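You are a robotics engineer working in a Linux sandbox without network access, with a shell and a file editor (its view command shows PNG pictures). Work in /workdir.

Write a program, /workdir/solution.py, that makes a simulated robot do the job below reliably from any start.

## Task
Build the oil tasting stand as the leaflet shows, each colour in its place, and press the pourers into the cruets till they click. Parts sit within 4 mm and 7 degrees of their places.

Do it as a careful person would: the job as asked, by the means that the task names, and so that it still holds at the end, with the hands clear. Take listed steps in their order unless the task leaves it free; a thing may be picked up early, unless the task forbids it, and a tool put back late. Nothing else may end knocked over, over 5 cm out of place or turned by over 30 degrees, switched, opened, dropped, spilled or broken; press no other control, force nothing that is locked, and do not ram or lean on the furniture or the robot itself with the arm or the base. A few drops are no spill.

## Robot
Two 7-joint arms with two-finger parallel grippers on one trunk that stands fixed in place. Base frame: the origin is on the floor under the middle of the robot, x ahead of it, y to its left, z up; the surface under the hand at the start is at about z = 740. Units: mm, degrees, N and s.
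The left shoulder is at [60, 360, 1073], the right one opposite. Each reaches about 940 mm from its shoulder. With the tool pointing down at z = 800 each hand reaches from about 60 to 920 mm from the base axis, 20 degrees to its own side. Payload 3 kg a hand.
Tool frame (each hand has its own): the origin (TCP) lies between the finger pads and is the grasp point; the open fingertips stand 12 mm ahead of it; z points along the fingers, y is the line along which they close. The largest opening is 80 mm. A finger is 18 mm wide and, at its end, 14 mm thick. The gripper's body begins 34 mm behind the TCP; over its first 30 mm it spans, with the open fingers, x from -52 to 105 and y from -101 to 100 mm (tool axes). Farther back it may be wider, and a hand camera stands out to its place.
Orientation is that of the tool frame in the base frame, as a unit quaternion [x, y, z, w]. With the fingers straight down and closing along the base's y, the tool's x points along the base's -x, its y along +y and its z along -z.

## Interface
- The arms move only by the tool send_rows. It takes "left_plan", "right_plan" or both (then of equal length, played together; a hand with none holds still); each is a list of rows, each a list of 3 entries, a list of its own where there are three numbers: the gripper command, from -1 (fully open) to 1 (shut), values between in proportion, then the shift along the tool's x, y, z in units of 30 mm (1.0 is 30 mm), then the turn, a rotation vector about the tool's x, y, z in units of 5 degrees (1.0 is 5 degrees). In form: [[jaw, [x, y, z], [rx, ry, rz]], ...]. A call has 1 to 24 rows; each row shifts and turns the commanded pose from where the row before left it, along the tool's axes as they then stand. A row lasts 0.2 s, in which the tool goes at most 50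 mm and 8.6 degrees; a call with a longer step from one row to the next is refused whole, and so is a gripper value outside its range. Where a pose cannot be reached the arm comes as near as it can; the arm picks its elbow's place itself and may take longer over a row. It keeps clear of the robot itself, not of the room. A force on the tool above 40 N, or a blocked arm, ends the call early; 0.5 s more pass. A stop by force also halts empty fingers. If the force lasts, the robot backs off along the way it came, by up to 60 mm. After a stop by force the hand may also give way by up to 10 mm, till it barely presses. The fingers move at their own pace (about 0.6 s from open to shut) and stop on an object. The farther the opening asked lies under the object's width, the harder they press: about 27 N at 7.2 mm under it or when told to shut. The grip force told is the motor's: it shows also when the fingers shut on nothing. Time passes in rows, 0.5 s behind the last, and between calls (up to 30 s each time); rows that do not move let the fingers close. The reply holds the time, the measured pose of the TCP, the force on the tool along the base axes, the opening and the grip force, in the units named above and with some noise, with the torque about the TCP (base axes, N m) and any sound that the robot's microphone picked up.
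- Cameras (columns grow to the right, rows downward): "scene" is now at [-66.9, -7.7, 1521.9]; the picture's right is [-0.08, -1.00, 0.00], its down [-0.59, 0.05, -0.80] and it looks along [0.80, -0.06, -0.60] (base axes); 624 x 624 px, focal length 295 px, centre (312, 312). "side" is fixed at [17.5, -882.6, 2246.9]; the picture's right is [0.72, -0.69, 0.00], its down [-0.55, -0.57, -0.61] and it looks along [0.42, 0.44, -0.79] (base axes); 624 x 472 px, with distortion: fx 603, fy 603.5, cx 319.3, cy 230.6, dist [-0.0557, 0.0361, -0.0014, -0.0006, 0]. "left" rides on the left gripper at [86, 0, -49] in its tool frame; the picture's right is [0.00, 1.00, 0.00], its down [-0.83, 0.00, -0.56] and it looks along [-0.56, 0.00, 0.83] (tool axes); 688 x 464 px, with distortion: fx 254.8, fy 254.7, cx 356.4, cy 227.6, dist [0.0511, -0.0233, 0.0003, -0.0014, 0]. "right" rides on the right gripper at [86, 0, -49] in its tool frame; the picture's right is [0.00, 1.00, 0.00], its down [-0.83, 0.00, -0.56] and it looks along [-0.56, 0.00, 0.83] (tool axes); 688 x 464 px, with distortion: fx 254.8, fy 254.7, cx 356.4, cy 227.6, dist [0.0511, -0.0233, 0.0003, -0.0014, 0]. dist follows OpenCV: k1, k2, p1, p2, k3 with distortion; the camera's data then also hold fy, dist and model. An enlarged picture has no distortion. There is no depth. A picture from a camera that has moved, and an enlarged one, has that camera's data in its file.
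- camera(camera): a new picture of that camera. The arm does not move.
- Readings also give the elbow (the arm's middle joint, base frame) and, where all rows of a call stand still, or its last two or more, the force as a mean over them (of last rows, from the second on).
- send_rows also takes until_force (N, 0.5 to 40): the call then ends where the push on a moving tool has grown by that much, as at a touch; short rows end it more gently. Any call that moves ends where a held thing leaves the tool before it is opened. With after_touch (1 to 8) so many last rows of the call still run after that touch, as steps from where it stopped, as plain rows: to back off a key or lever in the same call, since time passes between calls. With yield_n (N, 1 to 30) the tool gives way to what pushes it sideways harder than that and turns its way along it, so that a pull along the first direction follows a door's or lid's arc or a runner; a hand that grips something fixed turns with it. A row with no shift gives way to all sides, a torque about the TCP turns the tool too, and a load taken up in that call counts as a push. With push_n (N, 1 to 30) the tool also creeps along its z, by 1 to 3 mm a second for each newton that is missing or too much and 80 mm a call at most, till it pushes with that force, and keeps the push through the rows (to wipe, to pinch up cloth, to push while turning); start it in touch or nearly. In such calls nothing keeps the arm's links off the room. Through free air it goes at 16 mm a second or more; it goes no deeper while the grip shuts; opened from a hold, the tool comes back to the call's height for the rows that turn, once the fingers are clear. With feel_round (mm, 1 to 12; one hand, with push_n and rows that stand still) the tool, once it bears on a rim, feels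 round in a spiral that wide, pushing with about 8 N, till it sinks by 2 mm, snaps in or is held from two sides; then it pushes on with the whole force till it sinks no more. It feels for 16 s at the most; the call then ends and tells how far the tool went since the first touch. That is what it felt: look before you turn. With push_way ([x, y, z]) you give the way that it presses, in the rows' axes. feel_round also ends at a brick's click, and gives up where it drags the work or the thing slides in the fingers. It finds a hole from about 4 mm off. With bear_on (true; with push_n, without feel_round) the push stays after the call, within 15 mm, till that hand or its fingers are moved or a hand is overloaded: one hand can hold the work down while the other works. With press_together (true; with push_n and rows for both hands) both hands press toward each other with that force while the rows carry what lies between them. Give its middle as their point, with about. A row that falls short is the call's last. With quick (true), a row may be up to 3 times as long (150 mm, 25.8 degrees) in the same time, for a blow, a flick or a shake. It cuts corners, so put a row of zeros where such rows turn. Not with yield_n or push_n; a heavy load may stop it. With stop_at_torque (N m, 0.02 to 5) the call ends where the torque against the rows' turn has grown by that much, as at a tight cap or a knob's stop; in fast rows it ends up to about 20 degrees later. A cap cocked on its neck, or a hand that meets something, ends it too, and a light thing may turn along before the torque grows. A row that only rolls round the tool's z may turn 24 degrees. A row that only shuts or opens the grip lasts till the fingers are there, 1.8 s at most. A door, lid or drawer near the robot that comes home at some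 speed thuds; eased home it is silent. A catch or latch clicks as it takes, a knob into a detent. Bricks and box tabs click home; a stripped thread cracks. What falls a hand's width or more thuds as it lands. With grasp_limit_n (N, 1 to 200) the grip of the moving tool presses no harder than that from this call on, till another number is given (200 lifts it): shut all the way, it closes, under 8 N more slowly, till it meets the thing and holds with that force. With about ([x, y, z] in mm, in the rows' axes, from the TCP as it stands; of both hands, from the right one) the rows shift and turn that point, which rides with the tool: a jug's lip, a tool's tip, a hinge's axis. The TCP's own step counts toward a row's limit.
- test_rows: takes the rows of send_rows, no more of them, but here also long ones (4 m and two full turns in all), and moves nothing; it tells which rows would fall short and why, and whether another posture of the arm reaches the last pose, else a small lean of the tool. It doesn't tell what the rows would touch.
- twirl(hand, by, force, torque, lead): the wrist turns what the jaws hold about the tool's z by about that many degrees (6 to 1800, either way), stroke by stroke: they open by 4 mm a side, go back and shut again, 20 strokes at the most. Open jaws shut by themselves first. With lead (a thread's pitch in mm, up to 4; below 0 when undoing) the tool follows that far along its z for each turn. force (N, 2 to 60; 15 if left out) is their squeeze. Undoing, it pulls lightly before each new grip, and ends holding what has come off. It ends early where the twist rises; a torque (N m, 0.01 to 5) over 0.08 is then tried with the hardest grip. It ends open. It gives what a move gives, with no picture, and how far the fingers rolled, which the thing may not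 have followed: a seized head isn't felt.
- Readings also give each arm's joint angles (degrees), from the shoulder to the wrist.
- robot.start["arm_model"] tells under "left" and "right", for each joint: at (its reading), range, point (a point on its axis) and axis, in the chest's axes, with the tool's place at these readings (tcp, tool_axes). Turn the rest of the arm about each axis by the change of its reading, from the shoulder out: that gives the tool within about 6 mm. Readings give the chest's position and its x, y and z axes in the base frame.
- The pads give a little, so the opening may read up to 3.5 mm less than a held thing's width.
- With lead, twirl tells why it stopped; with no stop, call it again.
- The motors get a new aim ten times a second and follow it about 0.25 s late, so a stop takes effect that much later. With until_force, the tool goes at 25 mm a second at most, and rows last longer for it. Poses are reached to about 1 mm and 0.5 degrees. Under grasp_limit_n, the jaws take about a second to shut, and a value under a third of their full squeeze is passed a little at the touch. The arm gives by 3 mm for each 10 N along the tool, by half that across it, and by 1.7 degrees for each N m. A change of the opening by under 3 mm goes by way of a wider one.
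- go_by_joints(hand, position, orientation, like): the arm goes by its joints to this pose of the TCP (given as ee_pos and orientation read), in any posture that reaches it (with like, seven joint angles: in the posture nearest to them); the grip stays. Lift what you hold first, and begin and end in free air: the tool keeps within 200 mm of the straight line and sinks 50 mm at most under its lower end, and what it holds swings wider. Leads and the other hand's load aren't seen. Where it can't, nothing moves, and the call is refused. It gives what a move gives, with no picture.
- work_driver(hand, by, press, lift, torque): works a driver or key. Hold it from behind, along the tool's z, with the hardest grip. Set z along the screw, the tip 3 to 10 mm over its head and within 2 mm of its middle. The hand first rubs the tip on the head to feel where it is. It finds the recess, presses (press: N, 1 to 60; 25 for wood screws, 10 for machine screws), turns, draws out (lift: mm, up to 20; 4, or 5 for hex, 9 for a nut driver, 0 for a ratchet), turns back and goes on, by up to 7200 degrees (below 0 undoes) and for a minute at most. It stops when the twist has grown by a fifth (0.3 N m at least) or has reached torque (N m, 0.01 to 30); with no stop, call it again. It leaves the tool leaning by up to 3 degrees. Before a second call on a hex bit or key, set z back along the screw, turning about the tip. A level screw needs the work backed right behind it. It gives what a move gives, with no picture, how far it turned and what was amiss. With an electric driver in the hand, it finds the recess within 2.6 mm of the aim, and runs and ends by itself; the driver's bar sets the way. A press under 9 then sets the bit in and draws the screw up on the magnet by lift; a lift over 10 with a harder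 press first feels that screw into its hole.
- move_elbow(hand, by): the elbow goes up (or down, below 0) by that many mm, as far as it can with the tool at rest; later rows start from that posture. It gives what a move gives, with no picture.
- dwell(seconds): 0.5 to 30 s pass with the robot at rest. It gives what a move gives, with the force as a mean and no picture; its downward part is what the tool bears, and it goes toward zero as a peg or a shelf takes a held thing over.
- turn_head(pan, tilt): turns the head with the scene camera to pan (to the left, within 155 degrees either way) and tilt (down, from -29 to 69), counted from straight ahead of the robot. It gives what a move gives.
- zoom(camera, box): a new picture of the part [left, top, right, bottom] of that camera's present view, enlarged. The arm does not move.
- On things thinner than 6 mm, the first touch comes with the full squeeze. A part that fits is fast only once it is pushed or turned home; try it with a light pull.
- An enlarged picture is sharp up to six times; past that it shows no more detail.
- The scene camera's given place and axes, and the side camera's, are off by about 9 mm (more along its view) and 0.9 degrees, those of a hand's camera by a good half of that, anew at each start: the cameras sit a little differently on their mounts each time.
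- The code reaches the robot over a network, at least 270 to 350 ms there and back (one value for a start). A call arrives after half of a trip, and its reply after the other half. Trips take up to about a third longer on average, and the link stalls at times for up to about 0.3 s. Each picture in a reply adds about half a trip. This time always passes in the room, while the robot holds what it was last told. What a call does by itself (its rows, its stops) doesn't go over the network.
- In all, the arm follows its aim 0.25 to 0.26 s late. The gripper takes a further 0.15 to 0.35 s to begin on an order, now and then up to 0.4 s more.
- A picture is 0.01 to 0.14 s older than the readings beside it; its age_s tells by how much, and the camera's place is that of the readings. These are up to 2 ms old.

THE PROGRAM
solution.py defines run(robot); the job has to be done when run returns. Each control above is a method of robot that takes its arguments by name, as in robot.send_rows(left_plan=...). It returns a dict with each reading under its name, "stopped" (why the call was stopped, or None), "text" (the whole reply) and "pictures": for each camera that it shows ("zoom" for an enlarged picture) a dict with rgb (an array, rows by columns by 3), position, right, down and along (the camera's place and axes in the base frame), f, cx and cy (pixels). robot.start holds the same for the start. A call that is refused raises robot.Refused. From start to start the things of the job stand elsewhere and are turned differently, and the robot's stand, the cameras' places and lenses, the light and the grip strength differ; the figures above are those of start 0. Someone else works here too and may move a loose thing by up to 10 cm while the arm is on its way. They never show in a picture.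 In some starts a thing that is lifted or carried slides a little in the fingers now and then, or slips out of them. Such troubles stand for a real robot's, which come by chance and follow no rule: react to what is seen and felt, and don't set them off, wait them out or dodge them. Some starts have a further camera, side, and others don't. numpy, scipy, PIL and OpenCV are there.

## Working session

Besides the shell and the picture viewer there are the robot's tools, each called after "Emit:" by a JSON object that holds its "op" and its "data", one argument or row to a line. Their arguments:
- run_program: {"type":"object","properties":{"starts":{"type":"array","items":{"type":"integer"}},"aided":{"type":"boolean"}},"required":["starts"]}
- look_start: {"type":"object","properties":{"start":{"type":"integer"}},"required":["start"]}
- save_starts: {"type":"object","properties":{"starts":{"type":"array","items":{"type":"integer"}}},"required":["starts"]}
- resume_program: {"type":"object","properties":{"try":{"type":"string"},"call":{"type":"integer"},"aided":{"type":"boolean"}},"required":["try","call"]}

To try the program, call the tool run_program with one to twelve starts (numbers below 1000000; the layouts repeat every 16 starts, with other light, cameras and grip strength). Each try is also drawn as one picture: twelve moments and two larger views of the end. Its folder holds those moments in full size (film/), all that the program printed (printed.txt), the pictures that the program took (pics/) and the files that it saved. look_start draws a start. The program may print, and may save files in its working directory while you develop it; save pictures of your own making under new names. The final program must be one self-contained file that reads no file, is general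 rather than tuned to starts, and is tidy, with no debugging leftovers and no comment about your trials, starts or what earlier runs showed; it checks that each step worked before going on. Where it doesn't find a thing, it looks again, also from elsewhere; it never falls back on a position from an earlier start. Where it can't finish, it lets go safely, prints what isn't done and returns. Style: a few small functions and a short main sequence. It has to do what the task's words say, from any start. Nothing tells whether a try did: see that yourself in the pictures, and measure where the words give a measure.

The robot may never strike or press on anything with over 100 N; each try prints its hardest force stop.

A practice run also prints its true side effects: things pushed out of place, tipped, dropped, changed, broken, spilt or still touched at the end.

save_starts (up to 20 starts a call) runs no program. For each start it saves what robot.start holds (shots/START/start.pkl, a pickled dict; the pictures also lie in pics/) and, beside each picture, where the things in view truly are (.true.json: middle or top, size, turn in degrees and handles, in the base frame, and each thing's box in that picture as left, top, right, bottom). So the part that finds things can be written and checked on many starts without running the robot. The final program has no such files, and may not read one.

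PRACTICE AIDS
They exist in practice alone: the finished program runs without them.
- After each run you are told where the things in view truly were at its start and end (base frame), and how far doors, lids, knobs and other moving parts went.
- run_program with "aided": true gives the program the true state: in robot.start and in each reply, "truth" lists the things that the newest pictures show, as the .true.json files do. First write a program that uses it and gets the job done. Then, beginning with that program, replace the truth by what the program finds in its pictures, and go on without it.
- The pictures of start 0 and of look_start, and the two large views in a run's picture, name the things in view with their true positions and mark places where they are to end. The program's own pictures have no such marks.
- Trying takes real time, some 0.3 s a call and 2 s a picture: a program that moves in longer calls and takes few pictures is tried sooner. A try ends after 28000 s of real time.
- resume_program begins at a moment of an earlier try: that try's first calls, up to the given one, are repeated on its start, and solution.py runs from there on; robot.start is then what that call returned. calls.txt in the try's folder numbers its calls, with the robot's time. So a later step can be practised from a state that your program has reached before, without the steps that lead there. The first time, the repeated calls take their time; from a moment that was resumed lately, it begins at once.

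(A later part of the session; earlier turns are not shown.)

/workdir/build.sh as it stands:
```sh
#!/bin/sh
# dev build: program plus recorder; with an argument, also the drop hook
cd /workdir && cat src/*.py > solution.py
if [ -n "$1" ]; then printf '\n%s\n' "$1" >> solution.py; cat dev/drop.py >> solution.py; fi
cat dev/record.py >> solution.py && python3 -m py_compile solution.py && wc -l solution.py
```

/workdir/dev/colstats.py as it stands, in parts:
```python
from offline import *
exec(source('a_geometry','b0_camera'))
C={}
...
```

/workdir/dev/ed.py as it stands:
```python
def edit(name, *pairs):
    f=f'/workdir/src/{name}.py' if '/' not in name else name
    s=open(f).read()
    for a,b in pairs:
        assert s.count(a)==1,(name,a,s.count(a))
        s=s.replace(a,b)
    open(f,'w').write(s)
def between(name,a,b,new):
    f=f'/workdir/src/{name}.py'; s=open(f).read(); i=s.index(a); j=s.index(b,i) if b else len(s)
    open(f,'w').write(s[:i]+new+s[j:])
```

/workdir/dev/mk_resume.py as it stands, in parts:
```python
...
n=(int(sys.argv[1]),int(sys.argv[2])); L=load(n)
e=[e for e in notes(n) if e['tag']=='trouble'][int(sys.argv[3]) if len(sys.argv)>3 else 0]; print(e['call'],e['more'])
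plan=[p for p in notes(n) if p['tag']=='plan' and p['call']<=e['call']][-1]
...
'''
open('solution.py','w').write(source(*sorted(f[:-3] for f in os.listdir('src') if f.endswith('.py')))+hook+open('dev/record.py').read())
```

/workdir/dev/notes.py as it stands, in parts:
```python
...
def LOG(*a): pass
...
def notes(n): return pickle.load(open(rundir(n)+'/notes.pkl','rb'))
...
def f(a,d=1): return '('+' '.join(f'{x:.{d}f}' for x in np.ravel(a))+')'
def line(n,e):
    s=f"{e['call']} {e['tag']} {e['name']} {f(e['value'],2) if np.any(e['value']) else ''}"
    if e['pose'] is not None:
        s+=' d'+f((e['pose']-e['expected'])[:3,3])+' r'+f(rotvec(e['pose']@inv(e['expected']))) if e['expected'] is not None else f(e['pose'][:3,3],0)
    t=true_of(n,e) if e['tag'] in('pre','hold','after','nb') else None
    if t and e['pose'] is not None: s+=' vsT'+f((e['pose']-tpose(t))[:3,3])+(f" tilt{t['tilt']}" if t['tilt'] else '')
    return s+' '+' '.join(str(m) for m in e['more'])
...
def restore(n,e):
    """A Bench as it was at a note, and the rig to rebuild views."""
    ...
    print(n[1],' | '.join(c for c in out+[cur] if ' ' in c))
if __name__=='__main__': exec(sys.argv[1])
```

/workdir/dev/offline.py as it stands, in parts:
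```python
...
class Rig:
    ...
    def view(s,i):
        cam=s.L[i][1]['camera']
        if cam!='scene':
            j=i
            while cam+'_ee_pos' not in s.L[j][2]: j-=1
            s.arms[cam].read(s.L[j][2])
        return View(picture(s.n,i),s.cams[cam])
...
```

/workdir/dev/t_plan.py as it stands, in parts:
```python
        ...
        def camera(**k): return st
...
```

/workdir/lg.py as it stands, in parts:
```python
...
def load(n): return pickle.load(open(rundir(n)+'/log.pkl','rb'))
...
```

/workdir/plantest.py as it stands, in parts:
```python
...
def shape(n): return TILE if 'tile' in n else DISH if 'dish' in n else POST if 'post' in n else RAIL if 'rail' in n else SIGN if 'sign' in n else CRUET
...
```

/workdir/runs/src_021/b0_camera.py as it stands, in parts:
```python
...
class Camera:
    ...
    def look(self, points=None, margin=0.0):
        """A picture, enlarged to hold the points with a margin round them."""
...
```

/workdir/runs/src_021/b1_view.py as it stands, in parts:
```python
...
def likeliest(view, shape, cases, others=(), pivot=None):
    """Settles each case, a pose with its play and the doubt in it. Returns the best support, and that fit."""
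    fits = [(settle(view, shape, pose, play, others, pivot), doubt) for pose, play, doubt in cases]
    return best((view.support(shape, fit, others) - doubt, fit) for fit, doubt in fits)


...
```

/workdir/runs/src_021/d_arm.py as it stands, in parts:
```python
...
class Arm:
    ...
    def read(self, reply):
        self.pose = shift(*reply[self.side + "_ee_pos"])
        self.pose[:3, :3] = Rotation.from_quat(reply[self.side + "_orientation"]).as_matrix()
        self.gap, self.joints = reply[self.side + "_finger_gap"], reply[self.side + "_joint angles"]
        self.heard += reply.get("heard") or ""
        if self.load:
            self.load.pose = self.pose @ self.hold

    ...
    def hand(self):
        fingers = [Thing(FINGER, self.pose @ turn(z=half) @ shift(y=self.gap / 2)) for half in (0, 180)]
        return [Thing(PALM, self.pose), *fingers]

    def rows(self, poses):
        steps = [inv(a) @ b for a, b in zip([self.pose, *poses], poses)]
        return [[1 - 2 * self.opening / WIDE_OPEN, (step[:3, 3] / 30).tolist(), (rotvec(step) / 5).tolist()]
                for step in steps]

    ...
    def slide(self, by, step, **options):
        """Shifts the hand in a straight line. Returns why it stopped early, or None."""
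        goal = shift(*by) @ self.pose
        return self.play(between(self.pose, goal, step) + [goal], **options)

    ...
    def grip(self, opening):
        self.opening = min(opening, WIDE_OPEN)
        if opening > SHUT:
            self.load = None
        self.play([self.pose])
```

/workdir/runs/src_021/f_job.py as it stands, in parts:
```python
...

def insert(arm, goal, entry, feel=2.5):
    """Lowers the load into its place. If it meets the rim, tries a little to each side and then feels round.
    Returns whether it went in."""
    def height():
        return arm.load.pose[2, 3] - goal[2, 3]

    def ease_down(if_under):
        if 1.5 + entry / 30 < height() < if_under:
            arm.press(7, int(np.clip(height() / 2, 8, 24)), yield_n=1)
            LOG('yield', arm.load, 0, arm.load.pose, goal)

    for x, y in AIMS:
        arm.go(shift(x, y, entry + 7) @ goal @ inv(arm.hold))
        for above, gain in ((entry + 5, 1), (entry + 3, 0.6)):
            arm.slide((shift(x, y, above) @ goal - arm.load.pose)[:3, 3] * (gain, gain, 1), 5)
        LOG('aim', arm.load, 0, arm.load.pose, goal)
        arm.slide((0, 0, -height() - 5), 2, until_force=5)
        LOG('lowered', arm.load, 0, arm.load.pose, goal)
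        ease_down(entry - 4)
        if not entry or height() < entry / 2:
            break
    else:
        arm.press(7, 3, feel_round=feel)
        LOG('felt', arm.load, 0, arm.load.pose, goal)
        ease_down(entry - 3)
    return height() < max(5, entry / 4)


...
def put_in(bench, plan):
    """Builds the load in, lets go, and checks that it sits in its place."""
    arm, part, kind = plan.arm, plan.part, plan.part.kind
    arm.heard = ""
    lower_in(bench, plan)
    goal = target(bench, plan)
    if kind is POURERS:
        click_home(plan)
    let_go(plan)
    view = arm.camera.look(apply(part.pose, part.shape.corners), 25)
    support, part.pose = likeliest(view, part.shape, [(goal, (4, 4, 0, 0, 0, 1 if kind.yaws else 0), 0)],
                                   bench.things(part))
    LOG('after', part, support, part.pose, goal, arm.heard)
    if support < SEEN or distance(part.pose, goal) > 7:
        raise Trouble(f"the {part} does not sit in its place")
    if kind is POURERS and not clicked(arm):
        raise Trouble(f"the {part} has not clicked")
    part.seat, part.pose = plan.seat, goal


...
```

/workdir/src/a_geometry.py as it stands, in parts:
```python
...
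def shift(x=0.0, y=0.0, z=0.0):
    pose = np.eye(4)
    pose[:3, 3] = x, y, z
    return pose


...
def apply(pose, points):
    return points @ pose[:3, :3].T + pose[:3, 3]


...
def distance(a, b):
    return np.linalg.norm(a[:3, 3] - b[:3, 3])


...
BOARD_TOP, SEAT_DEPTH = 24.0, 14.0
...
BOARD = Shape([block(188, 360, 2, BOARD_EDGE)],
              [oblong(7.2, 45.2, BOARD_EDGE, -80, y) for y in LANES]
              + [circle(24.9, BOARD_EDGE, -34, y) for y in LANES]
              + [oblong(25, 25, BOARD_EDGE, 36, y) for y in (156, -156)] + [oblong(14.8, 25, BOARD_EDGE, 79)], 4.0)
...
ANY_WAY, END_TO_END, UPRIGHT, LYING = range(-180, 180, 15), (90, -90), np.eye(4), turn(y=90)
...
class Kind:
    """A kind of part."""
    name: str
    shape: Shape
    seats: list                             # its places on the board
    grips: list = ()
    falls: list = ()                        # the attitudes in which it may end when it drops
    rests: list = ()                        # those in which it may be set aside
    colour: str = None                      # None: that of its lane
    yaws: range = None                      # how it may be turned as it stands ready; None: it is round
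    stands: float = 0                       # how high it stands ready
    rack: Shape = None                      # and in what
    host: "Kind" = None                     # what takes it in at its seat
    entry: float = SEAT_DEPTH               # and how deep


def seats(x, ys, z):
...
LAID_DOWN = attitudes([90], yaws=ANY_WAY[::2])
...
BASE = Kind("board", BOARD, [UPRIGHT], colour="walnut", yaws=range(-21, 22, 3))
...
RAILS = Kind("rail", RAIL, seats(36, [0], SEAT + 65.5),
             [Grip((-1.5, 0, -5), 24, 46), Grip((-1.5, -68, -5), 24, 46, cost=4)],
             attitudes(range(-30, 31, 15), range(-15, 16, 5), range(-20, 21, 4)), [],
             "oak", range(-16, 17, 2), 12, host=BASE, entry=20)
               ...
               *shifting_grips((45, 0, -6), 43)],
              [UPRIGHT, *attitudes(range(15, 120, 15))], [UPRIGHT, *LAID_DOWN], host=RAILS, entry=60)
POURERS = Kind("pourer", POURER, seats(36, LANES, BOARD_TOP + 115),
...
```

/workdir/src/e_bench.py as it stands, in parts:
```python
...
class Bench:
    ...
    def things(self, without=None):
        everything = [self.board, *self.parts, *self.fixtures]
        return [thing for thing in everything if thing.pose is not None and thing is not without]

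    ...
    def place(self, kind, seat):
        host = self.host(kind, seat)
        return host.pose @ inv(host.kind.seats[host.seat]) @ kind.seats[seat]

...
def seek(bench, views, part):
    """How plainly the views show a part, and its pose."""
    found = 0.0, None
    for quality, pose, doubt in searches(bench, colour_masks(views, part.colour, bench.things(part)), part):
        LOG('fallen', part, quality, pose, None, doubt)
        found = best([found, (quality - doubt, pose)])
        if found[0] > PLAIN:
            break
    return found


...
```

View /workdir/runs/023_start613/film.png

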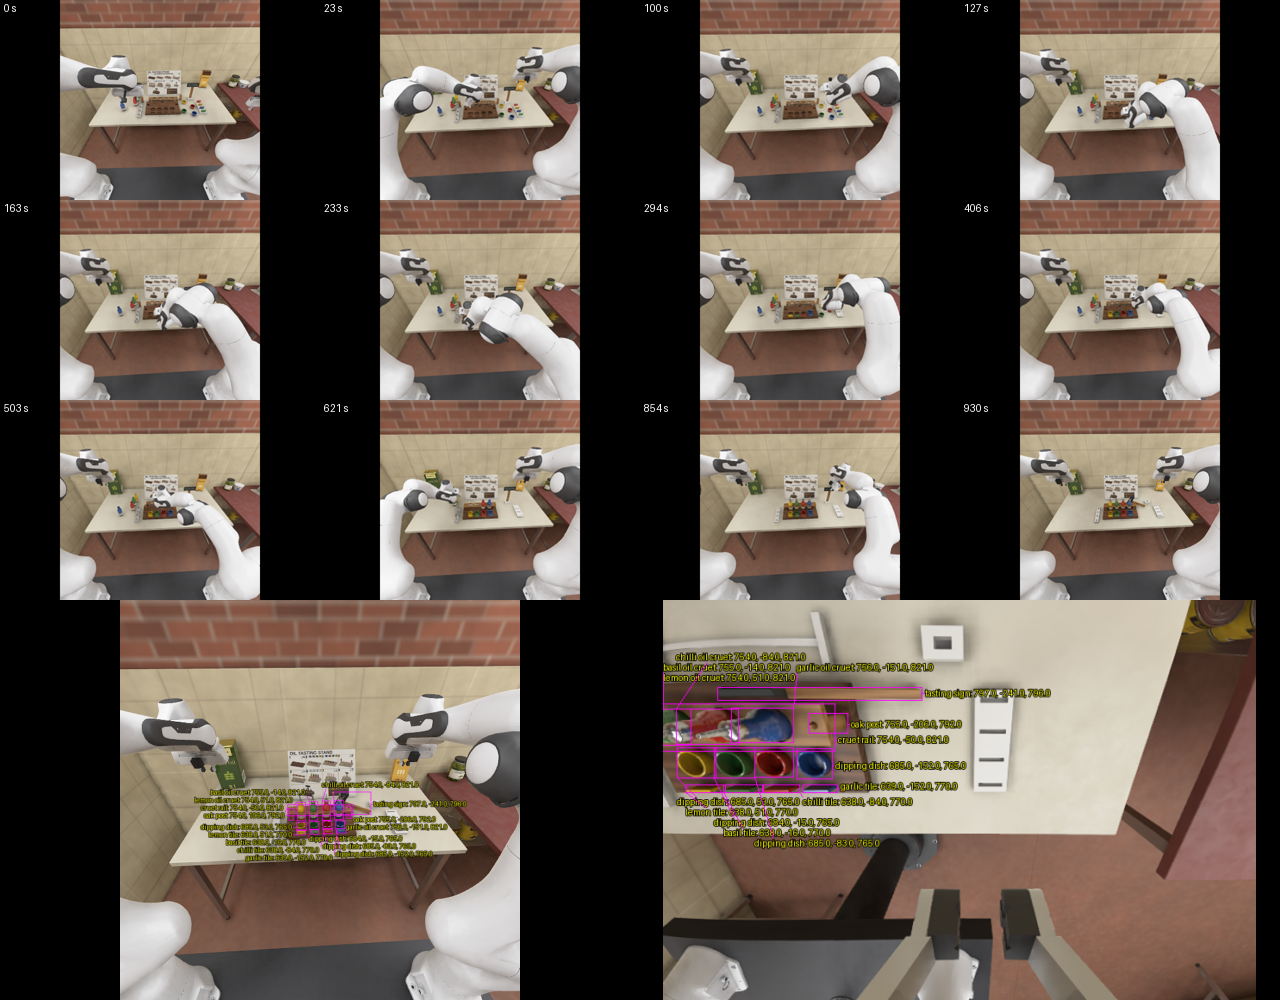

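```bash
cd /workdir; export OMP_NUM_THREADS=1 OPENBLAS_NUM_THREADS=1; cat > dev/t_end.py <<'EOF'
"""True end places against the board (told by tiles and dishes)."""
from notes import *
import glob
def ends(n):
    last={}
    for l in load(n):
        for t in l[2].get('truth',[]) if l[0]=='zoom' else []:
            c=t['centre']
            if 625<c[0]<815 and -230<c[1]<130 and c[2]<{'tile':772,'dish':767,'post':795,'rail':823,'cruet':824,'sign':862}.get(t['name'].split()[-1],0):
                last[t['name'].split()[-1],round((c[1]+50)/34) if 'post' not in t['name'] else np.sign(c[1])]=t
    return last
X=dict(tile=-80,dish=-34,post=36,rail=36,cruet=36,sign=79)
def nominal(k,j): return np.array([X[k],156*j if k=='post' else 34*j])
if __name__=='__main__':
  for run in sys.argv[1:]:
    for d in sorted(glob.glob(f'runs/{int(run):03d}_start*')):
        n=(int(run),int(d.split('start')[1])); E=ends(n)
        base=np.mean([np.array(t['centre'][:2])-nominal(*k) for k,t in E.items() if k[0] in('tile','dish')],axis=0)
        off={k:np.array(t['centre'][:2])-nominal(*k)-base for k,t in sorted(E.items())}
        arms=''.join(e['more'][0][0].upper() for e in notes(n) if e['tag']=='plan' and 'cruet' in e['name'])
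        print(n[1],'board',f(base-(720,-50)),'rail',*[f(o) for k,o in off.items() if k[0]=='rail'],arms,'cruets',*[f(o,0) for k,o in off.items() if k[0]=='cruet'],'worst %.1f'%max(np.linalg.norm(o) for o in off.values()),'post tilt',[t['tilt'] for k,t in E.items() if k[0]=='post'])
EOF
sed -i "s/^if __name__=='__main__': exec/if __name__=='__main__': exec/" dev/notes.py; python3 dev/t_end.py 19 23
```

```text
504 board (-0.9 -0.4) rail (-1.1 0.4) LLLL cruets (-2 -1) (-0 -1) (-1 0) (-1 0) worst 2.2 post tilt [0, 0]
505 board (-0.1 2.5) rail (1.1 -1.5) LLLL cruets (0 0) (2 -0) (1 0) (-1 -2) worst 2.2 post tilt [0, 0]
506 board (-0.4 0.5) rail (3.4 0.5) LLLL cruets (2 0) (3 0) (3 0) (4 -0) worst 4.4 post tilt [2, 2]
507 board (0.4 -2.1) rail (2.6 0.1) LLLL cruets (3 -1) (2 1) (4 0) (4 0) worst 3.6 post tilt [1, 1]
508 board (-1.2 -0.1) rail (0.2 0.1) LLLL cruets (-1 1) (0 -1) (0 0) (1 -1) worst 1.5 post tilt [0, 0]
509 board (-1.2 -2.5) rail (0.2 -0.5) LLLL cruets (-1 0) (0 -2) (0 -0) (0 -2) worst 1.5 post tilt [0, 0]
510 board (-0.2 -0.4) rail (0.2 0.4) LLLL cruets (0 1) (-1 -1) (-1 -1) (1 2) worst 2.7 post tilt [0, 0]
511 board (1.4 5.2) rail (0.6 0.8) LLLL cruets (-0 -0) (-0 2) (-0 -0) (-0 -1) worst 1.8 post tilt [0, 0]
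512 board (-1.0 -0.2) rail (1.0 -0.8) LLLL cruets (0 0) (1 -1) (2 -2) (3 -2) worst 3.5 post tilt [0, 2]
513 board (-1.8 0.6) rail (-0.2 -1.6) LLLL cruets (1 -1) (-0 -2) (1 -2) (2 -1) worst 1.9 post tilt [0, 0]
514 board (-0.5 0.1) rail (0.5 -0.1) RLLL cruets (-0 1) (0 1) (-0 -1) (0 1) worst 1.2 post tilt [0, 0]
515 board (2.0 2.5) rail (1.0 -1.5) LLLLL cruets (-2 -2) (1 -0) (2 -2) (4 -0) worst 4.0 post tilt [0, 2]
608 board (-1.5 -0.2) rail (0.5 -0.8) LLLL cruets (2 1) (2 -1) (0 -1) (2 -1) worst 2.6 post tilt [0, 0]
609 board (-1.5 -0.1) rail (-0.5 0.1) LLLL cruets (0 1) (0 -1) (-2 -1) (0 1) worst 1.7 post tilt [0, 0]
610 board (-0.6 -0.1) rail (0.6 -0.9) RLLL cruets (-0 -1) (-0 0) (1 -2) (1 -2) worst 2.0 post tilt [0, 0]
611 board (-1.5 -0.6) rail (1.5 -1.4) LLLL cruets (2 -0) (-0 -0) (2 -2) (2 -2) worst 3.4 post tilt [0, 0]
612 board (-1.8 -0.6) rail (-0.2 -0.4) LLLL cruets (-2 -0) (-2 -0) (-0 -1) (2 -0) worst 2.3 post tilt [0, 0]
613 board (-1.5 0.2) rail (-0.5 -0.2) LLLL cruets (2 1) (-0 -0) (0 2) (-0 -1) worst 1.8 post tilt [0, 0]
614 board (-1.6 -0.2) rail (0.6 -0.8) LLLL cruets (2 -1) (-0 -1) (2 -2) (2 -2) worst 2.4 post tilt [0, 0]
615 board (-0.9 -0.1) rail (-0.1 -0.9) LLLL cruets (-1 -1) (-1 0) (-0 -2) (2 -2) worst 2.7 post tilt [0, 0]
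616 board (-1.4 -0.1) rail (0.4 0.1) LLLL cruets (0 0) (-1 0) (1 0) (2 0) worst 2.4 post tilt [0, 0]
617 board (-1.2 1.5) rail (0.2 0.5) LLLL cruets (0 -0) (0 2) (2 -0) (0 -0) worst 2.3 post tilt [0, 0]
618 board (-0.9 0.2) rail (2.9 -1.2) LLLL cruets (2 -1) (4 -0) (5 -1) (5 -1) worst 5.0 post tilt [2, 3]
619 board (-1.2 -0.4) rail (3.2 -0.6) LLLL cruets (2 0) (4 -1) (3 -1) (3 -2) worst 4.3 post tilt [1, 3]
```

```bash
cd /workdir; export OMP_NUM_THREADS=1 OPENBLAS_NUM_THREADS=1; python3 dev/notes.py "
for n in [(23,618),(23,619),(23,612)]:
  print(n); tell(n,0,9999,tags=('plan','hold','aim','lowered','after'),name='cruet'); tell(n,0,9999,tags=('host',),name='rail')
" | cut -c1-130
```

```text
(23, 618)
307 plan blue cruet (0.47)(634 399 739) left 0 [  5. -35.  15.] -45
319 hold blue cruet (0.55) d(0.0 0.3 1.0) r(0.1 0.1 0.0) vsT(-0.2 0.4 1.0) tilt1 
322 aim blue cruet  d(-0.2 0.7 64.4) r(-0.2 0.0 0.0) 
324 lowered blue cruet  d(1.8 -0.4 1.0) r(-0.3 0.1 -0.0) 
327 after blue cruet (0.63) d(2.1 0.3 0.0) r(0.0 0.0 -0.0) vsT(0.6 -0.2 -0.6) 
328 plan red cruet (0.40)(901 336 739) left 0 [  4. -30.  15.] -45
339 hold red cruet (0.53) d(-1.3 0.6 0.6) r(0.2 0.6 -0.0) vsT(-0.0 0.6 0.4) tilt1 
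342 aim red cruet  d(0.8 -0.4 62.6) r(-0.0 -0.2 -0.1) 
344 lowered red cruet  d(1.1 -1.0 0.6) r(-0.3 0.2 -0.1) 
347 after red cruet (0.68) d(2.0 -0.8 0.0) r(0.0 0.0 -0.0) vsT(0.9 -0.1 -0.6) 
348 plan green cruet (0.21)(753 243 739) left 0 [ -0. -25.  -0.] -15
358 hold green cruet (0.58) d(-1.2 0.9 0.3) r(0.4 0.7 0.0) vsT(-1.1 0.2 0.5) 
361 aim green cruet  d(1.0 -0.8 63.0) r(0.3 0.4 0.1) 
363 lowered green cruet  d(-1.1 -1.3 0.4) r(0.4 0.4 0.1) 
366 after green cruet (0.63) d(0.5 -2.1 0.0) r(0.0 0.0 -0.0) vsT(0.4 0.2 -0.6) 
367 plan yellow cruet (0.70)(920 264 739) left 0 [ -0. -35.  -0.] -15
378 hold yellow cruet (0.65) d(0.3 0.3 1.4) r(0.2 0.3 0.0) vsT(1.0 -0.6 1.4) 
381 aim yellow cruet  d(-0.3 0.1 61.9) r(0.2 0.1 -0.0) 
383 lowered yellow cruet  d(1.3 -0.6 1.4) r(0.4 0.1 0.0) 
386 after yellow cruet (0.67) d(0.4 -0.6 0.0) r(0.0 0.0 0.0) vsT(0.5 -0.4 -0.6) 
319 host oak rail (0.77) d(2.2 0.8 0.0) r(0.0 0.0 0.3) 
339 host oak rail (0.58) d(1.8 0.3 0.0) r(0.0 0.0 0.2) 
358 host oak rail (0.51) d(1.5 -0.4 0.0) r(0.0 0.0 -0.1) 
378 host oak rail (0.66) d(1.7 -1.2 0.0) r(0.0 0.0 -0.3) 
(23, 619)
283 plan blue cruet (0.52)(761 370 740) left 0 [  5. -35.  15.] -45
296 hold blue cruet (0.54) d(0.3 0.3 0.5) r(0.3 -0.1 -0.0) vsT(-0.8 0.0 0.6) tilt1 
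299 aim blue cruet  d(-0.6 0.7 62.4) r(0.0 -0.1 -0.1) 
301 lowered blue cruet  d(0.8 -0.9 0.2) r(0.0 -0.1 -0.1) 
304 after blue cruet (0.59) d(1.3 -0.7 0.0) r(0.0 0.0 -0.0) vsT(-0.4 -0.4 0.1) 
305 plan red cruet (0.31)(877 394 740) left 0 [  3. -25.  15.] -45
316 hold red cruet (0.52) d(-1.0 0.4 0.2) r(0.4 0.6 -0.0) vsT(-1.6 1.1 0.2) 
319 aim red cruet  d(0.3 -0.1 63.4) r(-0.1 0.1 0.1) 
321 lowered red cruet  d(2.5 -0.4 0.4) r(-0.1 0.1 0.1) 
324 after red cruet (0.57) d(2.9 -2.0 0.0) r(0.0 0.0 0.0) vsT(0.0 -0.0 0.1) 
325 plan green cruet (0.27)(743 280 740) left 0 [ -0. -25.  -0.] -15
336 hold green cruet (0.49) d(-1.1 0.6 -0.0) r(0.6 0.5 -0.0) vsT(-1.7 -0.1 -0.2) 
339 aim green cruet  d(-0.2 -0.5 63.1) r(0.4 -0.1 0.4) 
341 lowered green cruet  d(1.4 -0.3 0.1) r(0.4 -0.1 0.4) 
344 after green cruet (0.55) d(1.6 -0.5 0.0) r(0.0 0.0 -0.0) vsT(-0.6 -0.9 0.1) 
345 plan yellow cruet (0.22)(847 277 740) left 0 [ -0. -25.  -0.] -15
355 hold yellow cruet (0.52) d(-1.5 0.2 0.4) r(0.3 1.0 -0.0) vsT(-1.4 0.6 1.3) tilt1 
358 aim yellow cruet  d(0.5 0.4 63.0) r(0.0 0.1 -0.1) 
360 lowered yellow cruet  d(-0.9 0.7 0.8) r(0.0 0.0 -0.1) 
363 after yellow cruet (0.61) d(0.1 -1.1 0.0) r(0.0 0.0 0.0) vsT(0.2 -0.3 0.1) 
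296 host oak rail (0.70) d(0.6 1.1 0.0) r(0.0 0.0 0.2) 
316 host oak rail (0.54) d(-0.4 -0.3 0.0) r(0.0 0.0 -0.2) 
336 host oak rail (0.52) d(2.1 -1.4 0.0) r(0.0 0.0 0.1) 
355 host oak rail (0.52) d(1.9 0.3 0.0) r(0.0 0.0 -0.2) 
(23, 612)
256 plan blue cruet (0.50)(757 386 741) left 0 [  5. -35.  15.] -45
268 hold blue cruet (0.57) d(-0.1 0.7 1.0) r(0.2 0.3 -0.0) vsT(1.0 0.8 2.0) 
271 aim blue cruet  d(-0.2 0.4 63.0) r(0.0 0.1 0.2) 
273 lowered blue cruet  d(-0.3 -1.1 1.1) r(-0.0 0.1 0.3) 
276 after blue cruet (0.63) d(-0.4 -0.8 0.0) r(0.0 0.0 0.0) vsT(0.2 0.2 0.8) 
277 plan red cruet (0.35)(748 285 741) left 0 [ -0. -25.  -0.] -30
287 hold red cruet (0.54) d(-0.1 1.2 0.4) r(0.5 0.3 -0.0) vsT(-0.8 1.5 1.4) 
290 aim red cruet  d(-0.6 -0.2 63.0) r(-0.0 0.2 0.1) 
292 lowered red cruet  d(-1.8 -0.3 0.3) r(-0.2 0.1 0.1) 
295 after red cruet (0.63) d(-1.5 -0.7 0.0) r(0.0 0.0 0.0) vsT(0.4 -0.2 0.8) 
296 plan green cruet (0.28)(831 283 741) left 0 [ -0. -25.  -0.] -15
306 hold green cruet (0.57) d(-1.9 0.8 0.1) r(0.1 0.8 -0.0) vsT(-1.1 0.8 1.3) tilt1 
309 aim green cruet  d(0.2 -0.5 63.1) r(0.3 -0.0 -0.4) 
311 lowered green cruet  d(2.2 -0.6 0.2) r(0.3 -0.0 -0.4) 
314 after green cruet (0.63) d(0.8 -1.0 0.0) r(0.0 0.0 -0.0) vsT(0.5 0.9 0.8) 
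315 plan yellow cruet (0.19)(901 247 741) left 0 [ -0. -30.  -0.] -15
325 hold yellow cruet (0.63) d(-0.1 0.1 0.8) r(0.0 0.3 0.0) vsT(-0.2 0.9 2.0) tilt1 
328 aim yellow cruet  d(0.2 0.3 63.0) r(0.1 -0.2 -0.1) 
330 lowered yellow cruet  d(-0.2 1.3 0.6) r(0.1 -0.1 -0.1) 
333 after yellow cruet (0.65) d(0.1 0.9 0.0) r(0.0 0.0 -0.0) vsT(0.3 0.8 0.8) 
268 host oak rail (0.73) d(-0.3 0.1 0.0) r(0.0 0.0 -0.0) 
287 host oak rail (0.54) d(0.3 -0.5 0.0) r(0.0 0.0 0.1) 
306 host oak rail (0.59) d(-0.2 -0.6 0.0) r(0.0 0.0 0.0) 
325 host oak rail (0.58) d(1.7 -0.0 0.0) r(0.0 0.0 -0.4) 
```

```bash
cd /workdir; export OMP_NUM_THREADS=1 OPENBLAS_NUM_THREADS=1; cat > dev/t_tmp.py <<'EOF'
from t_end import *
out=[]
for s in range(608,620):
    n=(23,s); E=ends(n); base=np.mean([np.array(t['centre'][:2])-nominal(*k) for k,t in E.items() if k[0] in('tile','dish')],axis=0); row=[]
    for e in notes(n):
        if e['tag']=='host' and 'rail' in e['name']:
            b=restore(n,e); v=b.rig.view(e['call']); place=e['expected']; play=np.array((1,1,0,0,0,.25))
            q,p=likeliest(v,BOARD,[(b.board.pose,2*play,0),(b.board.pose,5*play,.06)],b.things(b.board),place)
            local=np.array([36,round((place[1,3]+50)/34)*34,0.]); true=base+local[:2]
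            old,new=apply(b.board.pose,local)[:2]-true,apply(p,local)[:2]-true
            out.append([*old,*new,*(e['pose'][:2,3]-true)]); row.append(f'{q:.2f}{f(old)}{f(new)}')
    print(s,*row)
out=np.array(out); print('old board, refit board, rail',out.mean(0),out.std(0))
EOF
python3 dev/t_tmp.py; python3 dev/notes.py "
import collections
S=collections.defaultdict(list)
for n in [(23,s) for s in range(608,620)]+[(19,s) for s in range(504,516)]:
  for e in notes(n):
    if e['tag'] in('hold','after') and 'cruet' in e['name']:
      t=true_of(n,e)
      if t: S[e['tag']].append((e['pose']-tpose(t))[:3,3])
for k,v in S.items(): print(k,len(v),np.mean(v,0),np.std(v,0))
"
```

```text
608 0.61(-0.4 0.3)(-0.5 0.4) 0.77(-0.3 0.3)(-0.7 0.3) 0.70(-0.2 0.3)(-0.5 0.4) 0.61(-0.1 0.3)(-0.8 0.1)
609 0.61(-0.2 -0.2)(1.0 -0.4) 0.66(-0.7 -0.2)(0.3 -0.0) 0.65(-1.1 -0.2)(0.0 -0.3) 0.60(-1.5 -0.2)(-0.6 -0.9)
610 0.70(-0.2 -0.1)(-0.7 0.2) 0.73(0.0 -0.1)(-1.1 0.0) 0.72(0.2 -0.1)(-1.0 0.1) 0.83(0.4 -0.1)(-0.1 0.0)
611 0.66(-0.4 -0.1)(0.0 -0.2) 0.74(-0.2 -0.1)(-0.8 -0.2) 0.73(0.1 -0.1)(-0.8 -0.2) 0.78(0.4 -0.1)(0.1 -0.2)
612 0.68(-0.3 0.5)(-0.1 0.4) 0.65(-0.3 0.5)(-0.6 0.3) 0.69(-0.3 0.5)(0.1 0.3) 0.68(-0.3 0.5)(0.4 0.3)
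613 0.69(0.4 0.1)(0.8 0.5) 0.67(-0.2 0.1)(-0.5 0.3) 0.65(-0.7 0.1)(-0.9 0.2) 0.79(-1.3 0.1)(-0.3 0.2)
614 0.64(-0.3 -0.8)(-0.9 -0.6) 0.75(-0.3 -0.8)(0.3 -1.1) 0.71(-0.2 -0.8)(-0.1 -0.9) 0.63(-0.2 -0.8)(-0.1 -0.9)
615 0.63(-1.4 -0.0)(-0.6 -0.2) 0.62(-0.9 -0.0)(-0.2 -0.2) 0.68(-0.4 -0.0)(-0.6 -0.4) 0.61(0.1 -0.0)(-0.9 -0.5)
616 0.61(-0.3 0.2)(-0.4 0.0) 0.75(-0.2 0.2)(-0.6 0.0) 0.66(-0.0 0.2)(-0.5 -0.1) 0.61(0.1 0.2)(-0.1 -0.2)
617 0.71(-1.5 -0.1)(-0.2 -0.4) 0.66(-1.5 -0.1)(-1.0 -0.3) 0.68(-1.6 -0.1)(-1.3 -0.1) 0.79(-1.6 -0.1)(-0.8 -0.5)
618 0.74(-0.9 -0.6)(0.8 -0.6) 0.67(-0.8 -0.6)(0.6 -0.5) 0.67(-0.8 -0.6)(0.4 -0.5) 0.76(-0.7 -0.6)(0.6 -0.8)
619 0.61(0.9 -0.5)(0.5 -0.3) 0.56(0.4 -0.5)(-0.0 -0.4) 0.62(-0.1 -0.5)(-0.2 -0.5) 0.61(-0.6 -0.5)(-0.5 -0.4)
old board, refit board, rail [-0.42 -0.11 -0.27 -0.18  0.62 -0.08] [0.58 0.36 0.54 0.39 1.27 0.73]
hold 96 [-0.57  0.47  0.71] [1.   0.68 0.78]
after 96 [ 0.18  0.06 -0.15] [0.51 0.44 0.55]
```

```bash
cd /workdir; export OMP_NUM_THREADS=1 OPENBLAS_NUM_THREADS=1; cp -r src runs/src_023; cat > /tmp/e1.py <<'EOF'
from ed import *
edit('a_geometry',
("[UPRIGHT, *LAID_DOWN], host=RAILS, entry=60)","[UPRIGHT, *LAID_DOWN], host=BASE, entry=60, loose_fit=True)"),
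("""    entry: float = SEAT_DEPTH               # and how deep
""","""    entry: float = SEAT_DEPTH               # and how deep
    loose_fit: bool = False                 # whether it has play enough there to end out of place
"""))
edit('f_job',
("""def insert(arm, goal, entry, feel=2.5):""",'''def sink(arm, goal):
    """Lowers the load till it touches. On a long way down it is steered back onto its line."""
    for above in (10, 5) if distance(arm.load.pose, goal) > 40 else ():
        if arm.slide((shift(z=above) @ goal - arm.load.pose)[:3, 3], 2, until_force=5):
            return
    arm.slide((0, 0, (goal - arm.load.pose)[2, 3] - 5), 2, until_force=5)


def insert(arm, goal, entry, feel=2.5):'''),
("""        arm.slide((0, 0, -height() - 5), 2, until_force=5)
""","""        sink(arm, goal)
"""),
("""    view = arm.camera.look(apply(part.pose, part.shape.corners), 25)
    support, part.pose""","""    view = (bench.head if plan.grip.edge_on else arm.camera).look(apply(part.pose, part.shape.corners), 25)
    support, part.pose"""),
("""                                   bench.things(part))
    LOG('after'""","""                                   bench.things(part) + arm.hand())
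    LOG('after'"""),
("distance(part.pose, goal) > 7:","distance(part.pose, goal) > (3 if kind.loose_fit else 7):"))
EOF
cd dev; PYTHONPATH=. python3 /tmp/e1.py; cd ..; ./build.sh; rm -f v/a.png; python3 dev/notes.py "
n=(23,613); L=load(n)
tell(n,440,9999,tags=('plan','pre','trouble','search','hold'),name='sign')
tell(n,440,9999,tags=('trouble',))
idx=[i for i in range(455,484) if L[i][0]=='zoom']; print(idx)
print([t for t in L[idx[-1]][2]['truth'] if 'sign' in t['name']])
for i in range(451,461):
  if 'right_ee_pos' in L[i][2]: print(i,L[i][0],L[i][2]['time_s'],L[i][2]['right_ee_pos'],L[i][2]['right_finger_gap'],L[i][2]['stopped'],L[i][2].get('heard'))
ims=[cv2.imread(picfile(n,i)) for i in idx[:6]]
sheet(ims,3,.8)
"
```

```text
1579 solution.py
451 plan slate sign (15.96)(864 -383 746) right 9 [ 16.  16. -89.] 0
455 pre slate sign (0.57) d(1.3 -0.5 0.0) r(0.0 0.0 -0.3) vsT(0.0 1.9 0.6) 
472 search slate sign (0.57)(794 64 777) 
482 pre slate sign (0.63) d(0.2 0.0 0.0) r(0.0 -0.0 -0.2) vsT(-2.9 305.1 86.4) tilt65 
462 trouble None  the slate sign is no longer in the fingers
472 trouble None  no sign can be found and reached
482 trouble None  no sign can be found and reached
[455, 463, 465, 466, 467, 469, 472, 473, 475, 476, 477, 479, 482]
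[{'name': 'tasting sign', 'centre': [797.0, -241.0, 796.0], 'size': [130.0, 14.0, 221.0], 'yaw': -89.0, 'tilt': 65, 'foot_top_z': [691.0, 901.0]}]
452 send_rows 841.4 [721.0, -429.2, 1103.2] 30.6 None None
453 send_rows 846.3 [853.1, -392.5, 999.1] 47.1 None None
456 send_rows 849.0 [854.7, -392.9, 990.3] 47.1 None None
457 send_rows 851.9 [854.8, -393.1, 949.6] 47.1 None None
458 send_rows 853.5 [854.7, -393.2, 949.7] 7.4 None None
459 send_rows 855.6 [854.5, -393.8, 999.0] 7.4 None None
460 send_rows 860.0 [789.8, -253.4, 1060.1] 0.0 stopped in row 13 (right hand): the held thing left the tool; the commanded pose is now the measured one thud
```

View /workdir/v/a.png

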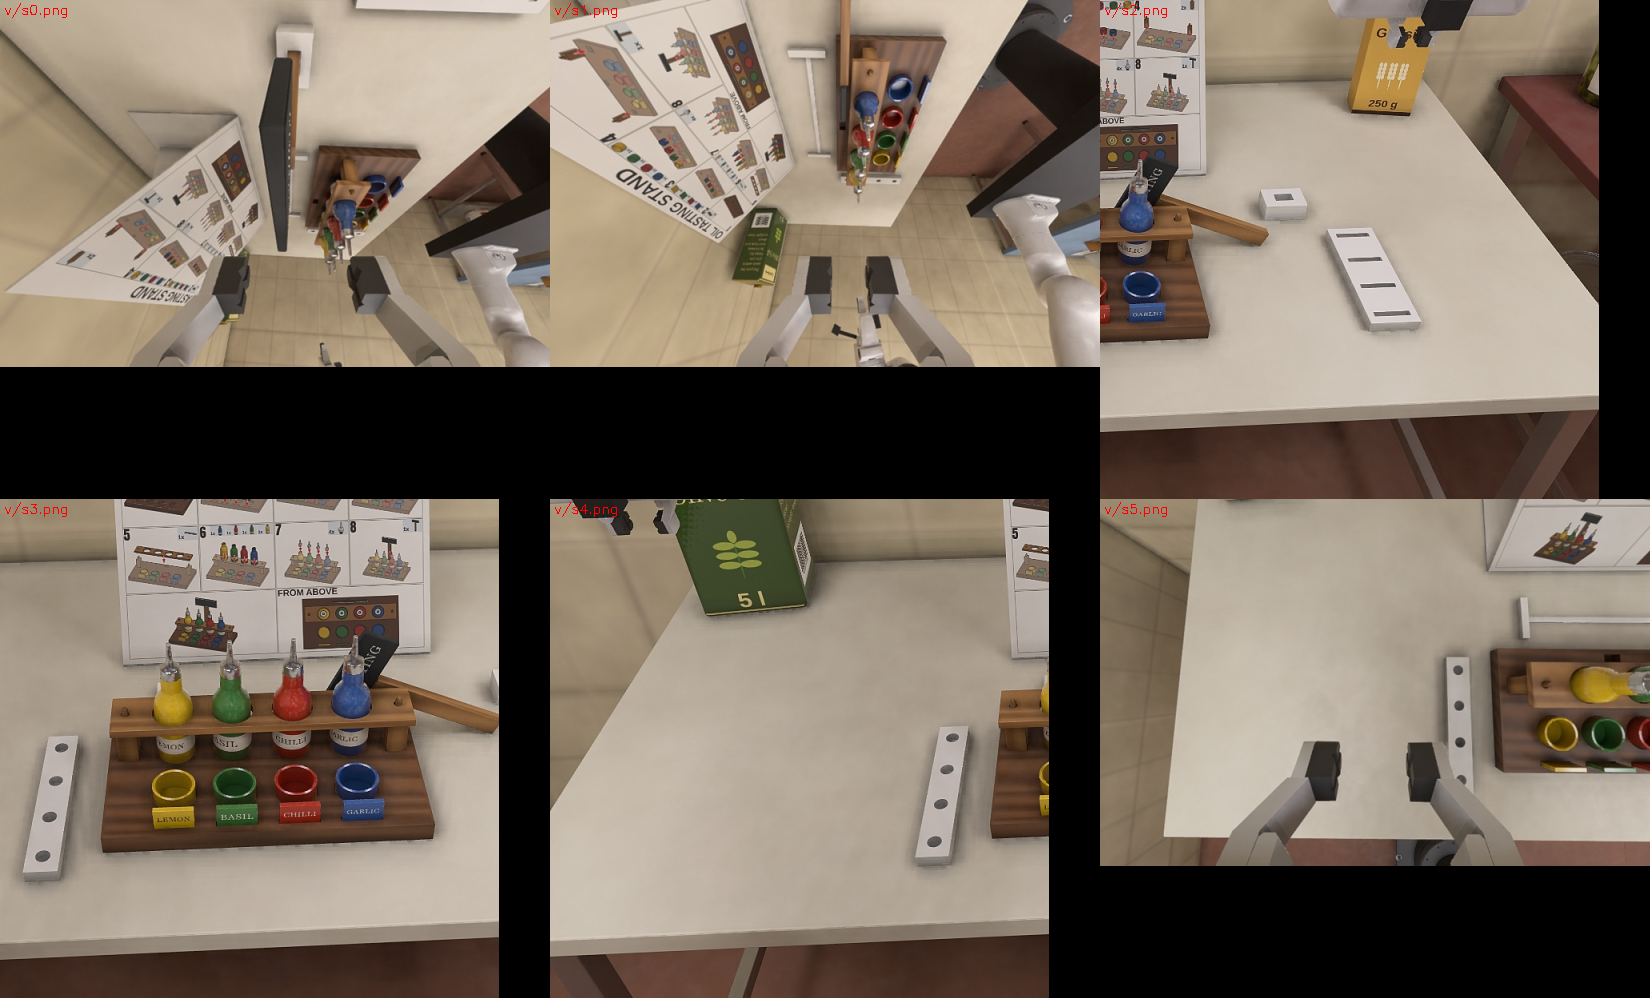

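```bash
cd /workdir; export OMP_NUM_THREADS=1 OPENBLAS_NUM_THREADS=1; cat > dev/t_tmp.py <<'EOF'
from notes import *
import glob,os,collections
tot=collections.Counter(); rows=[]
for d in sorted(glob.glob('runs/0*_start*')):
    if not os.path.exists(d+'/notes.pkl'): continue
    n=(int(d[5:8]),int(d.split('start')[1])); txt=open(d+'/printed.txt').read()
    if 'drops' in txt: continue
    try: N=pickle.load(open(d+'/notes.pkl','rb')); L=pickle.load(open(d+'/log.pkl','rb'))
    except Exception as e: continue
    pl=[(e['call'],e['name']) for e in N if e['tag']=='plan']
    for c,nm in pl: tot[nm.split()[-1]]+=1
    for i,l in enumerate(L):
        if 'held thing left' in str(l[2].get('stopped')):
            side='left' if 'left hand' in l[2]['stopped'] else 'right'
            j=max(k for k in range(i) if L[k][0]=='send_rows' and len(L[k][1].get(side+'_plan',[]))==1)
            rows.append((n,[p for p in pl if p[0]<=i][-1][1],round(l[2]['time_s']-L[j][2]['time_s'],1),i-j,np.round(l[2][side+'_ee_pos']),'built' in txt))
for r in rows: print(*r)
print(tot,collections.Counter(r[1].split()[-1] for r in rows))
EOF
python3 dev/t_tmp.py
```

```text
(10, 17) red tile 10.6 2 [640. -85. 814.] False
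(12, 100) red cruet 2.3 1 [748. 285. 885.] True
(12, 103) blue dish 4.0 2 [ 602. -308.  842.] True
(13, 129) yellow dish 2.3 1 [ 726. -289.  801.] False
(13, 130) oak rail 5.8 2 [757. -52. 863.] False
(13, 135) green tile 4.7 2 [ 641. -362.  857.] False
(16, 400) steel pourer 5.6 2 [741.  74. 935.] False
(16, 401) oak rail 4.2 2 [ 856. -113.  873.] True
(16, 403) yellow tile 7.9 2 [647.  22. 858.] True
(16, 403) green dish 2.2 1 [ 662. -293.  800.] True
(16, 403) oak rail 3.8 2 [ 890. -118.  874.] True
(16, 409) green dish 4.0 2 [ 607. -190.  840.] True
(16, 410) red dish 2.4 1 [ 559. -252.  801.] True
(16, 411) green tile 2.3 1 [ 640. -463.  818.] True
(17, 501) yellow tile 2.7 1 [ 740. -466.  816.] True
(19, 505) green dish 2.1 1 [ 579. -251.  800.] True
(19, 510) red dish 2.4 1 [ 733. -366.  800.] True
(19, 511) blue dish 2.4 1 [ 671. -381.  801.] True
(19, 512) blue tile 2.4 1 [ 691. -465.  816.] True
(21, 513) green tile 4.7 2 [ 642. -346.  857.] False
(23, 613) slate sign 6.5 2 [ 790. -253. 1060.] False
Counter({'tile': 293, 'dish': 281, 'cruet': 220, 'pourer': 216, 'post': 145, 'rail': 67, 'sign': 61}) Counter({'dish': 8, 'tile': 7, 'rail': 3, 'cruet': 1, 'pourer': 1, 'sign': 1})
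```

```bash
cd /workdir; export OMP_NUM_THREADS=1 OPENBLAS_NUM_THREADS=1; python3 - <<'EOF'
s=open('dev/mk_resume.py').read()
s=s.replace("e=[e for e in notes(n) if e['tag']=='trouble'][int(sys.argv[3]) if len(sys.argv)>3 else 0]; print(e['call'],e['more'])",
"a=sys.argv[3] if len(sys.argv)>3 else '0'\ne=[e for e in notes(n) if e['tag']=='trouble'][int(a)] if a.isdigit() else [e for e in notes(n) if e['tag']=='plan' and a in e['name']][0]; print(e['call'],e['more'])")
s=s.replace("+hook+open","+hook+(open(sys.argv[5]).read() if len(sys.argv)>5 else '')+open")
open('dev/mk_resume.py','w').write(s)
EOF
cat > dev/offcruet.py <<'EOF'


# practice only: the second cruet is set down off centre
_sink, SINKS = sink, []
def sink(arm, goal):
    SINKS.append(1)
    _sink(arm, shift(4.0 * (len(SINKS) == 2)) @ goal)
EOF
python3 dev/mk_resume.py 23 618 cruet "cruet pourer sign" dev/offcruet.py; sed -n 305,310p runs/023_start618/calls.txt
```

```text
307 ('left', 0, array([  5., -35.,  15.]), -45)
305 582.8 s test_rows
306 583.2 s test_rows
307 583.6 s test_rows
308 587.7 s send_rows
309 589.3 s send_rows
310 593.1 s send_rows
```

Emit:
{"op": "resume_program", "data": {
  "try": "023_start618",
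  "call": 307,
  "aided": true
}}

```text
start 618: the program ran to its end; ended at 1100 s after 289 calls; force stops 0; side effects: none; picture: runs/024_start618/film.png
truly, at the start (base frame, mm): oak post middle [844.0, 186.0, 782.0], turned -75.0 degrees; oak post middle [825.0, -269.0, 782.0], turned -88.0 degrees; cruet rail middle [875.0, -50.0, 757.0], turned -90.0 degrees; lemon oil cruet middle [920.0, 263.0, 797.0], turned -91.0 degrees; dipping dish middle [739.0, -302.0, 755.0], turned -78.0 degrees; lemon tile middle [740.0, -465.0, 765.0], turned -90.0 degrees; basil oil cruet middle [753.0, 243.0, 797.0], turned -103.0 degrees; dipping dish middle [581.0, -196.0, 755.0], turned -80.0 degrees; basil tile middle [640.0, -465.0, 765.0], turned -90.0 degrees; chilli oil cruet middle [901.0, 336.0, 797.0], turned -118.0 degrees; dipping dish middle [617.0, -290.0, 755.0], turned -83.0 degrees; chilli tile middle [790.0, -465.0, 765.0], turned -90.0 degrees; garlic oil cruet middle [635.0, 399.0, 797.0], turned -99.0 degrees; dipping dish middle [610.0, -375.0, 755.0], turned -98.0 degrees; garlic tile middle [690.0, -465.0, 765.0], turned -90.0 degrees; tasting sign middle [865.0, -385.0, 855.0], turned -90.0 degrees
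truly, at the end (base frame, mm): oak post middle [755.0, 106.0, 792.0], turned -90.0 degrees; oak post middle [755.0, -206.0, 792.0], turned -90.0 degrees; cruet rail middle [755.0, -50.0, 821.0], turned -90.0 degrees; lemon oil cruet middle [755.0, 50.0, 821.0], turned -106.0 degrees; dipping dish middle [686.0, 51.0, 765.0], turned -48.0 degrees; lemon tile middle [639.0, 52.0, 770.0], turned -90.0 degrees; basil oil cruet middle [754.0, -16.0, 821.0], turned -119.0 degrees; dipping dish middle [685.0, -15.0, 765.0], turned -49.0 degrees; basil tile middle [639.0, -16.0, 770.0], turned -90.0 degrees; chilli oil cruet middle [756.0, -83.0, 821.0], turned -163.0 degrees; dipping dish middle [685.0, -83.0, 765.0], turned -53.0 degrees; chilli tile middle [639.0, -84.0, 770.0], turned -90.0 degrees; garlic oil cruet middle [756.0, -151.0, 821.0], turned -145.0 degrees; dipping dish middle [685.0, -151.0, 765.0], turned -98.0 degrees; garlic tile middle [639.0, -152.0, 770.0], turned -90.0 degrees; tasting sign middle [798.0, -51.0, 860.0], turned -90.0 degrees
Trouble: the red cruet does not sit in its place.
The stand is built.
calls 290 robot time 1099.5 cpu 36
```

```bash
cd /workdir; export OMP_NUM_THREADS=1 OPENBLAS_NUM_THREADS=1; python3 dev/notes.py "
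n=(24,618)
tell(n,0,9999,tags=('plan','lowered','after','trouble'),name='cruet'); tell(n,0,9999,tags=('after','host'),name='sign');  tell(n,0,9999,tags=('after',),name='pourer')
" | cut -c1-150; python3 dev/t_end.py 24
```

```text
21 plan blue cruet (0.47)(634 399 739) left 0 [  5. -35.  15.] -45
41 lowered blue cruet  d(0.8 -0.2 0.9) r(0.2 0.4 0.2) 
44 after blue cruet (0.61) d(1.1 0.2 0.0) r(0.0 0.0 0.0) vsT(0.6 -0.0 -0.6) 
45 plan red cruet (0.40)(901 336 739) left 0 [  4. -30.  15.] -45
64 lowered red cruet  d(4.1 1.1 0.4) r(0.0 0.1 -0.1) 
67 after red cruet (0.58) d(2.8 1.5 0.0) r(0.0 0.0 0.0) vsT(-0.6 0.2 -0.6) tilt1 
83 plan red cruet (0.35)(760 -83 763) right 0 [ 13. -23.  59.] -45
101 lowered red cruet  d(-0.5 1.1 1.3) r(0.0 0.0 0.5) 
104 after red cruet (0.67) d(1.3 1.1 0.0) r(0.0 0.0 -0.0) vsT(-0.1 -0.4 -0.6) 
116 plan green cruet (0.20)(753 243 739) left 0 [ -0. -25.  -0.] -15
136 lowered green cruet  d(-0.2 -1.1 0.4) r(-0.0 0.1 -0.3) 
139 after green cruet (0.59) d(0.9 -1.1 0.0) r(0.0 0.0 -0.0) vsT(0.2 0.6 -0.6) 
140 plan yellow cruet (0.71)(919 264 739) left 0 [ -0. -35.  -0.] -15
157 lowered yellow cruet  d(0.3 -1.3 1.4) r(0.2 -0.0 -0.2) 
160 after yellow cruet (0.68) d(-0.4 -1.0 0.0) r(0.0 0.0 0.0) vsT(0.5 0.2 -0.6) 
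288 after slate sign (0.69) d(-4.0 0.4 0.0) r(0.0 0.0 -0.3) vsT(-2.7 0.3 -0.6) 
191 after steel pourer (0.82) d(-0.1 0.3 0.0) r(0.0 0.0 -0.0) snap
213 after steel pourer (0.80) d(0.6 0.2 0.0) r(0.0 0.0 -0.0) snap
244 after steel pourer (0.78) d(-0.8 1.3 0.0) r(0.0 0.0 0.0) snap
262 after steel pourer (0.79) d(0.3 0.2 0.0) r(0.0 0.0 -0.0) snap
618 board (-0.9 0.2) rail (-0.1 -0.2) LLRLL cruets (1 1) (1 1) (-1 -0) (-0 -2) worst 2.3 post tilt [0, 0]
```

```bash
cd /workdir; ./build.sh "DROP_SEED=5; DROP_SHARE=dict(tile=1,dish=1)"
```

```text
1616 solution.py
```

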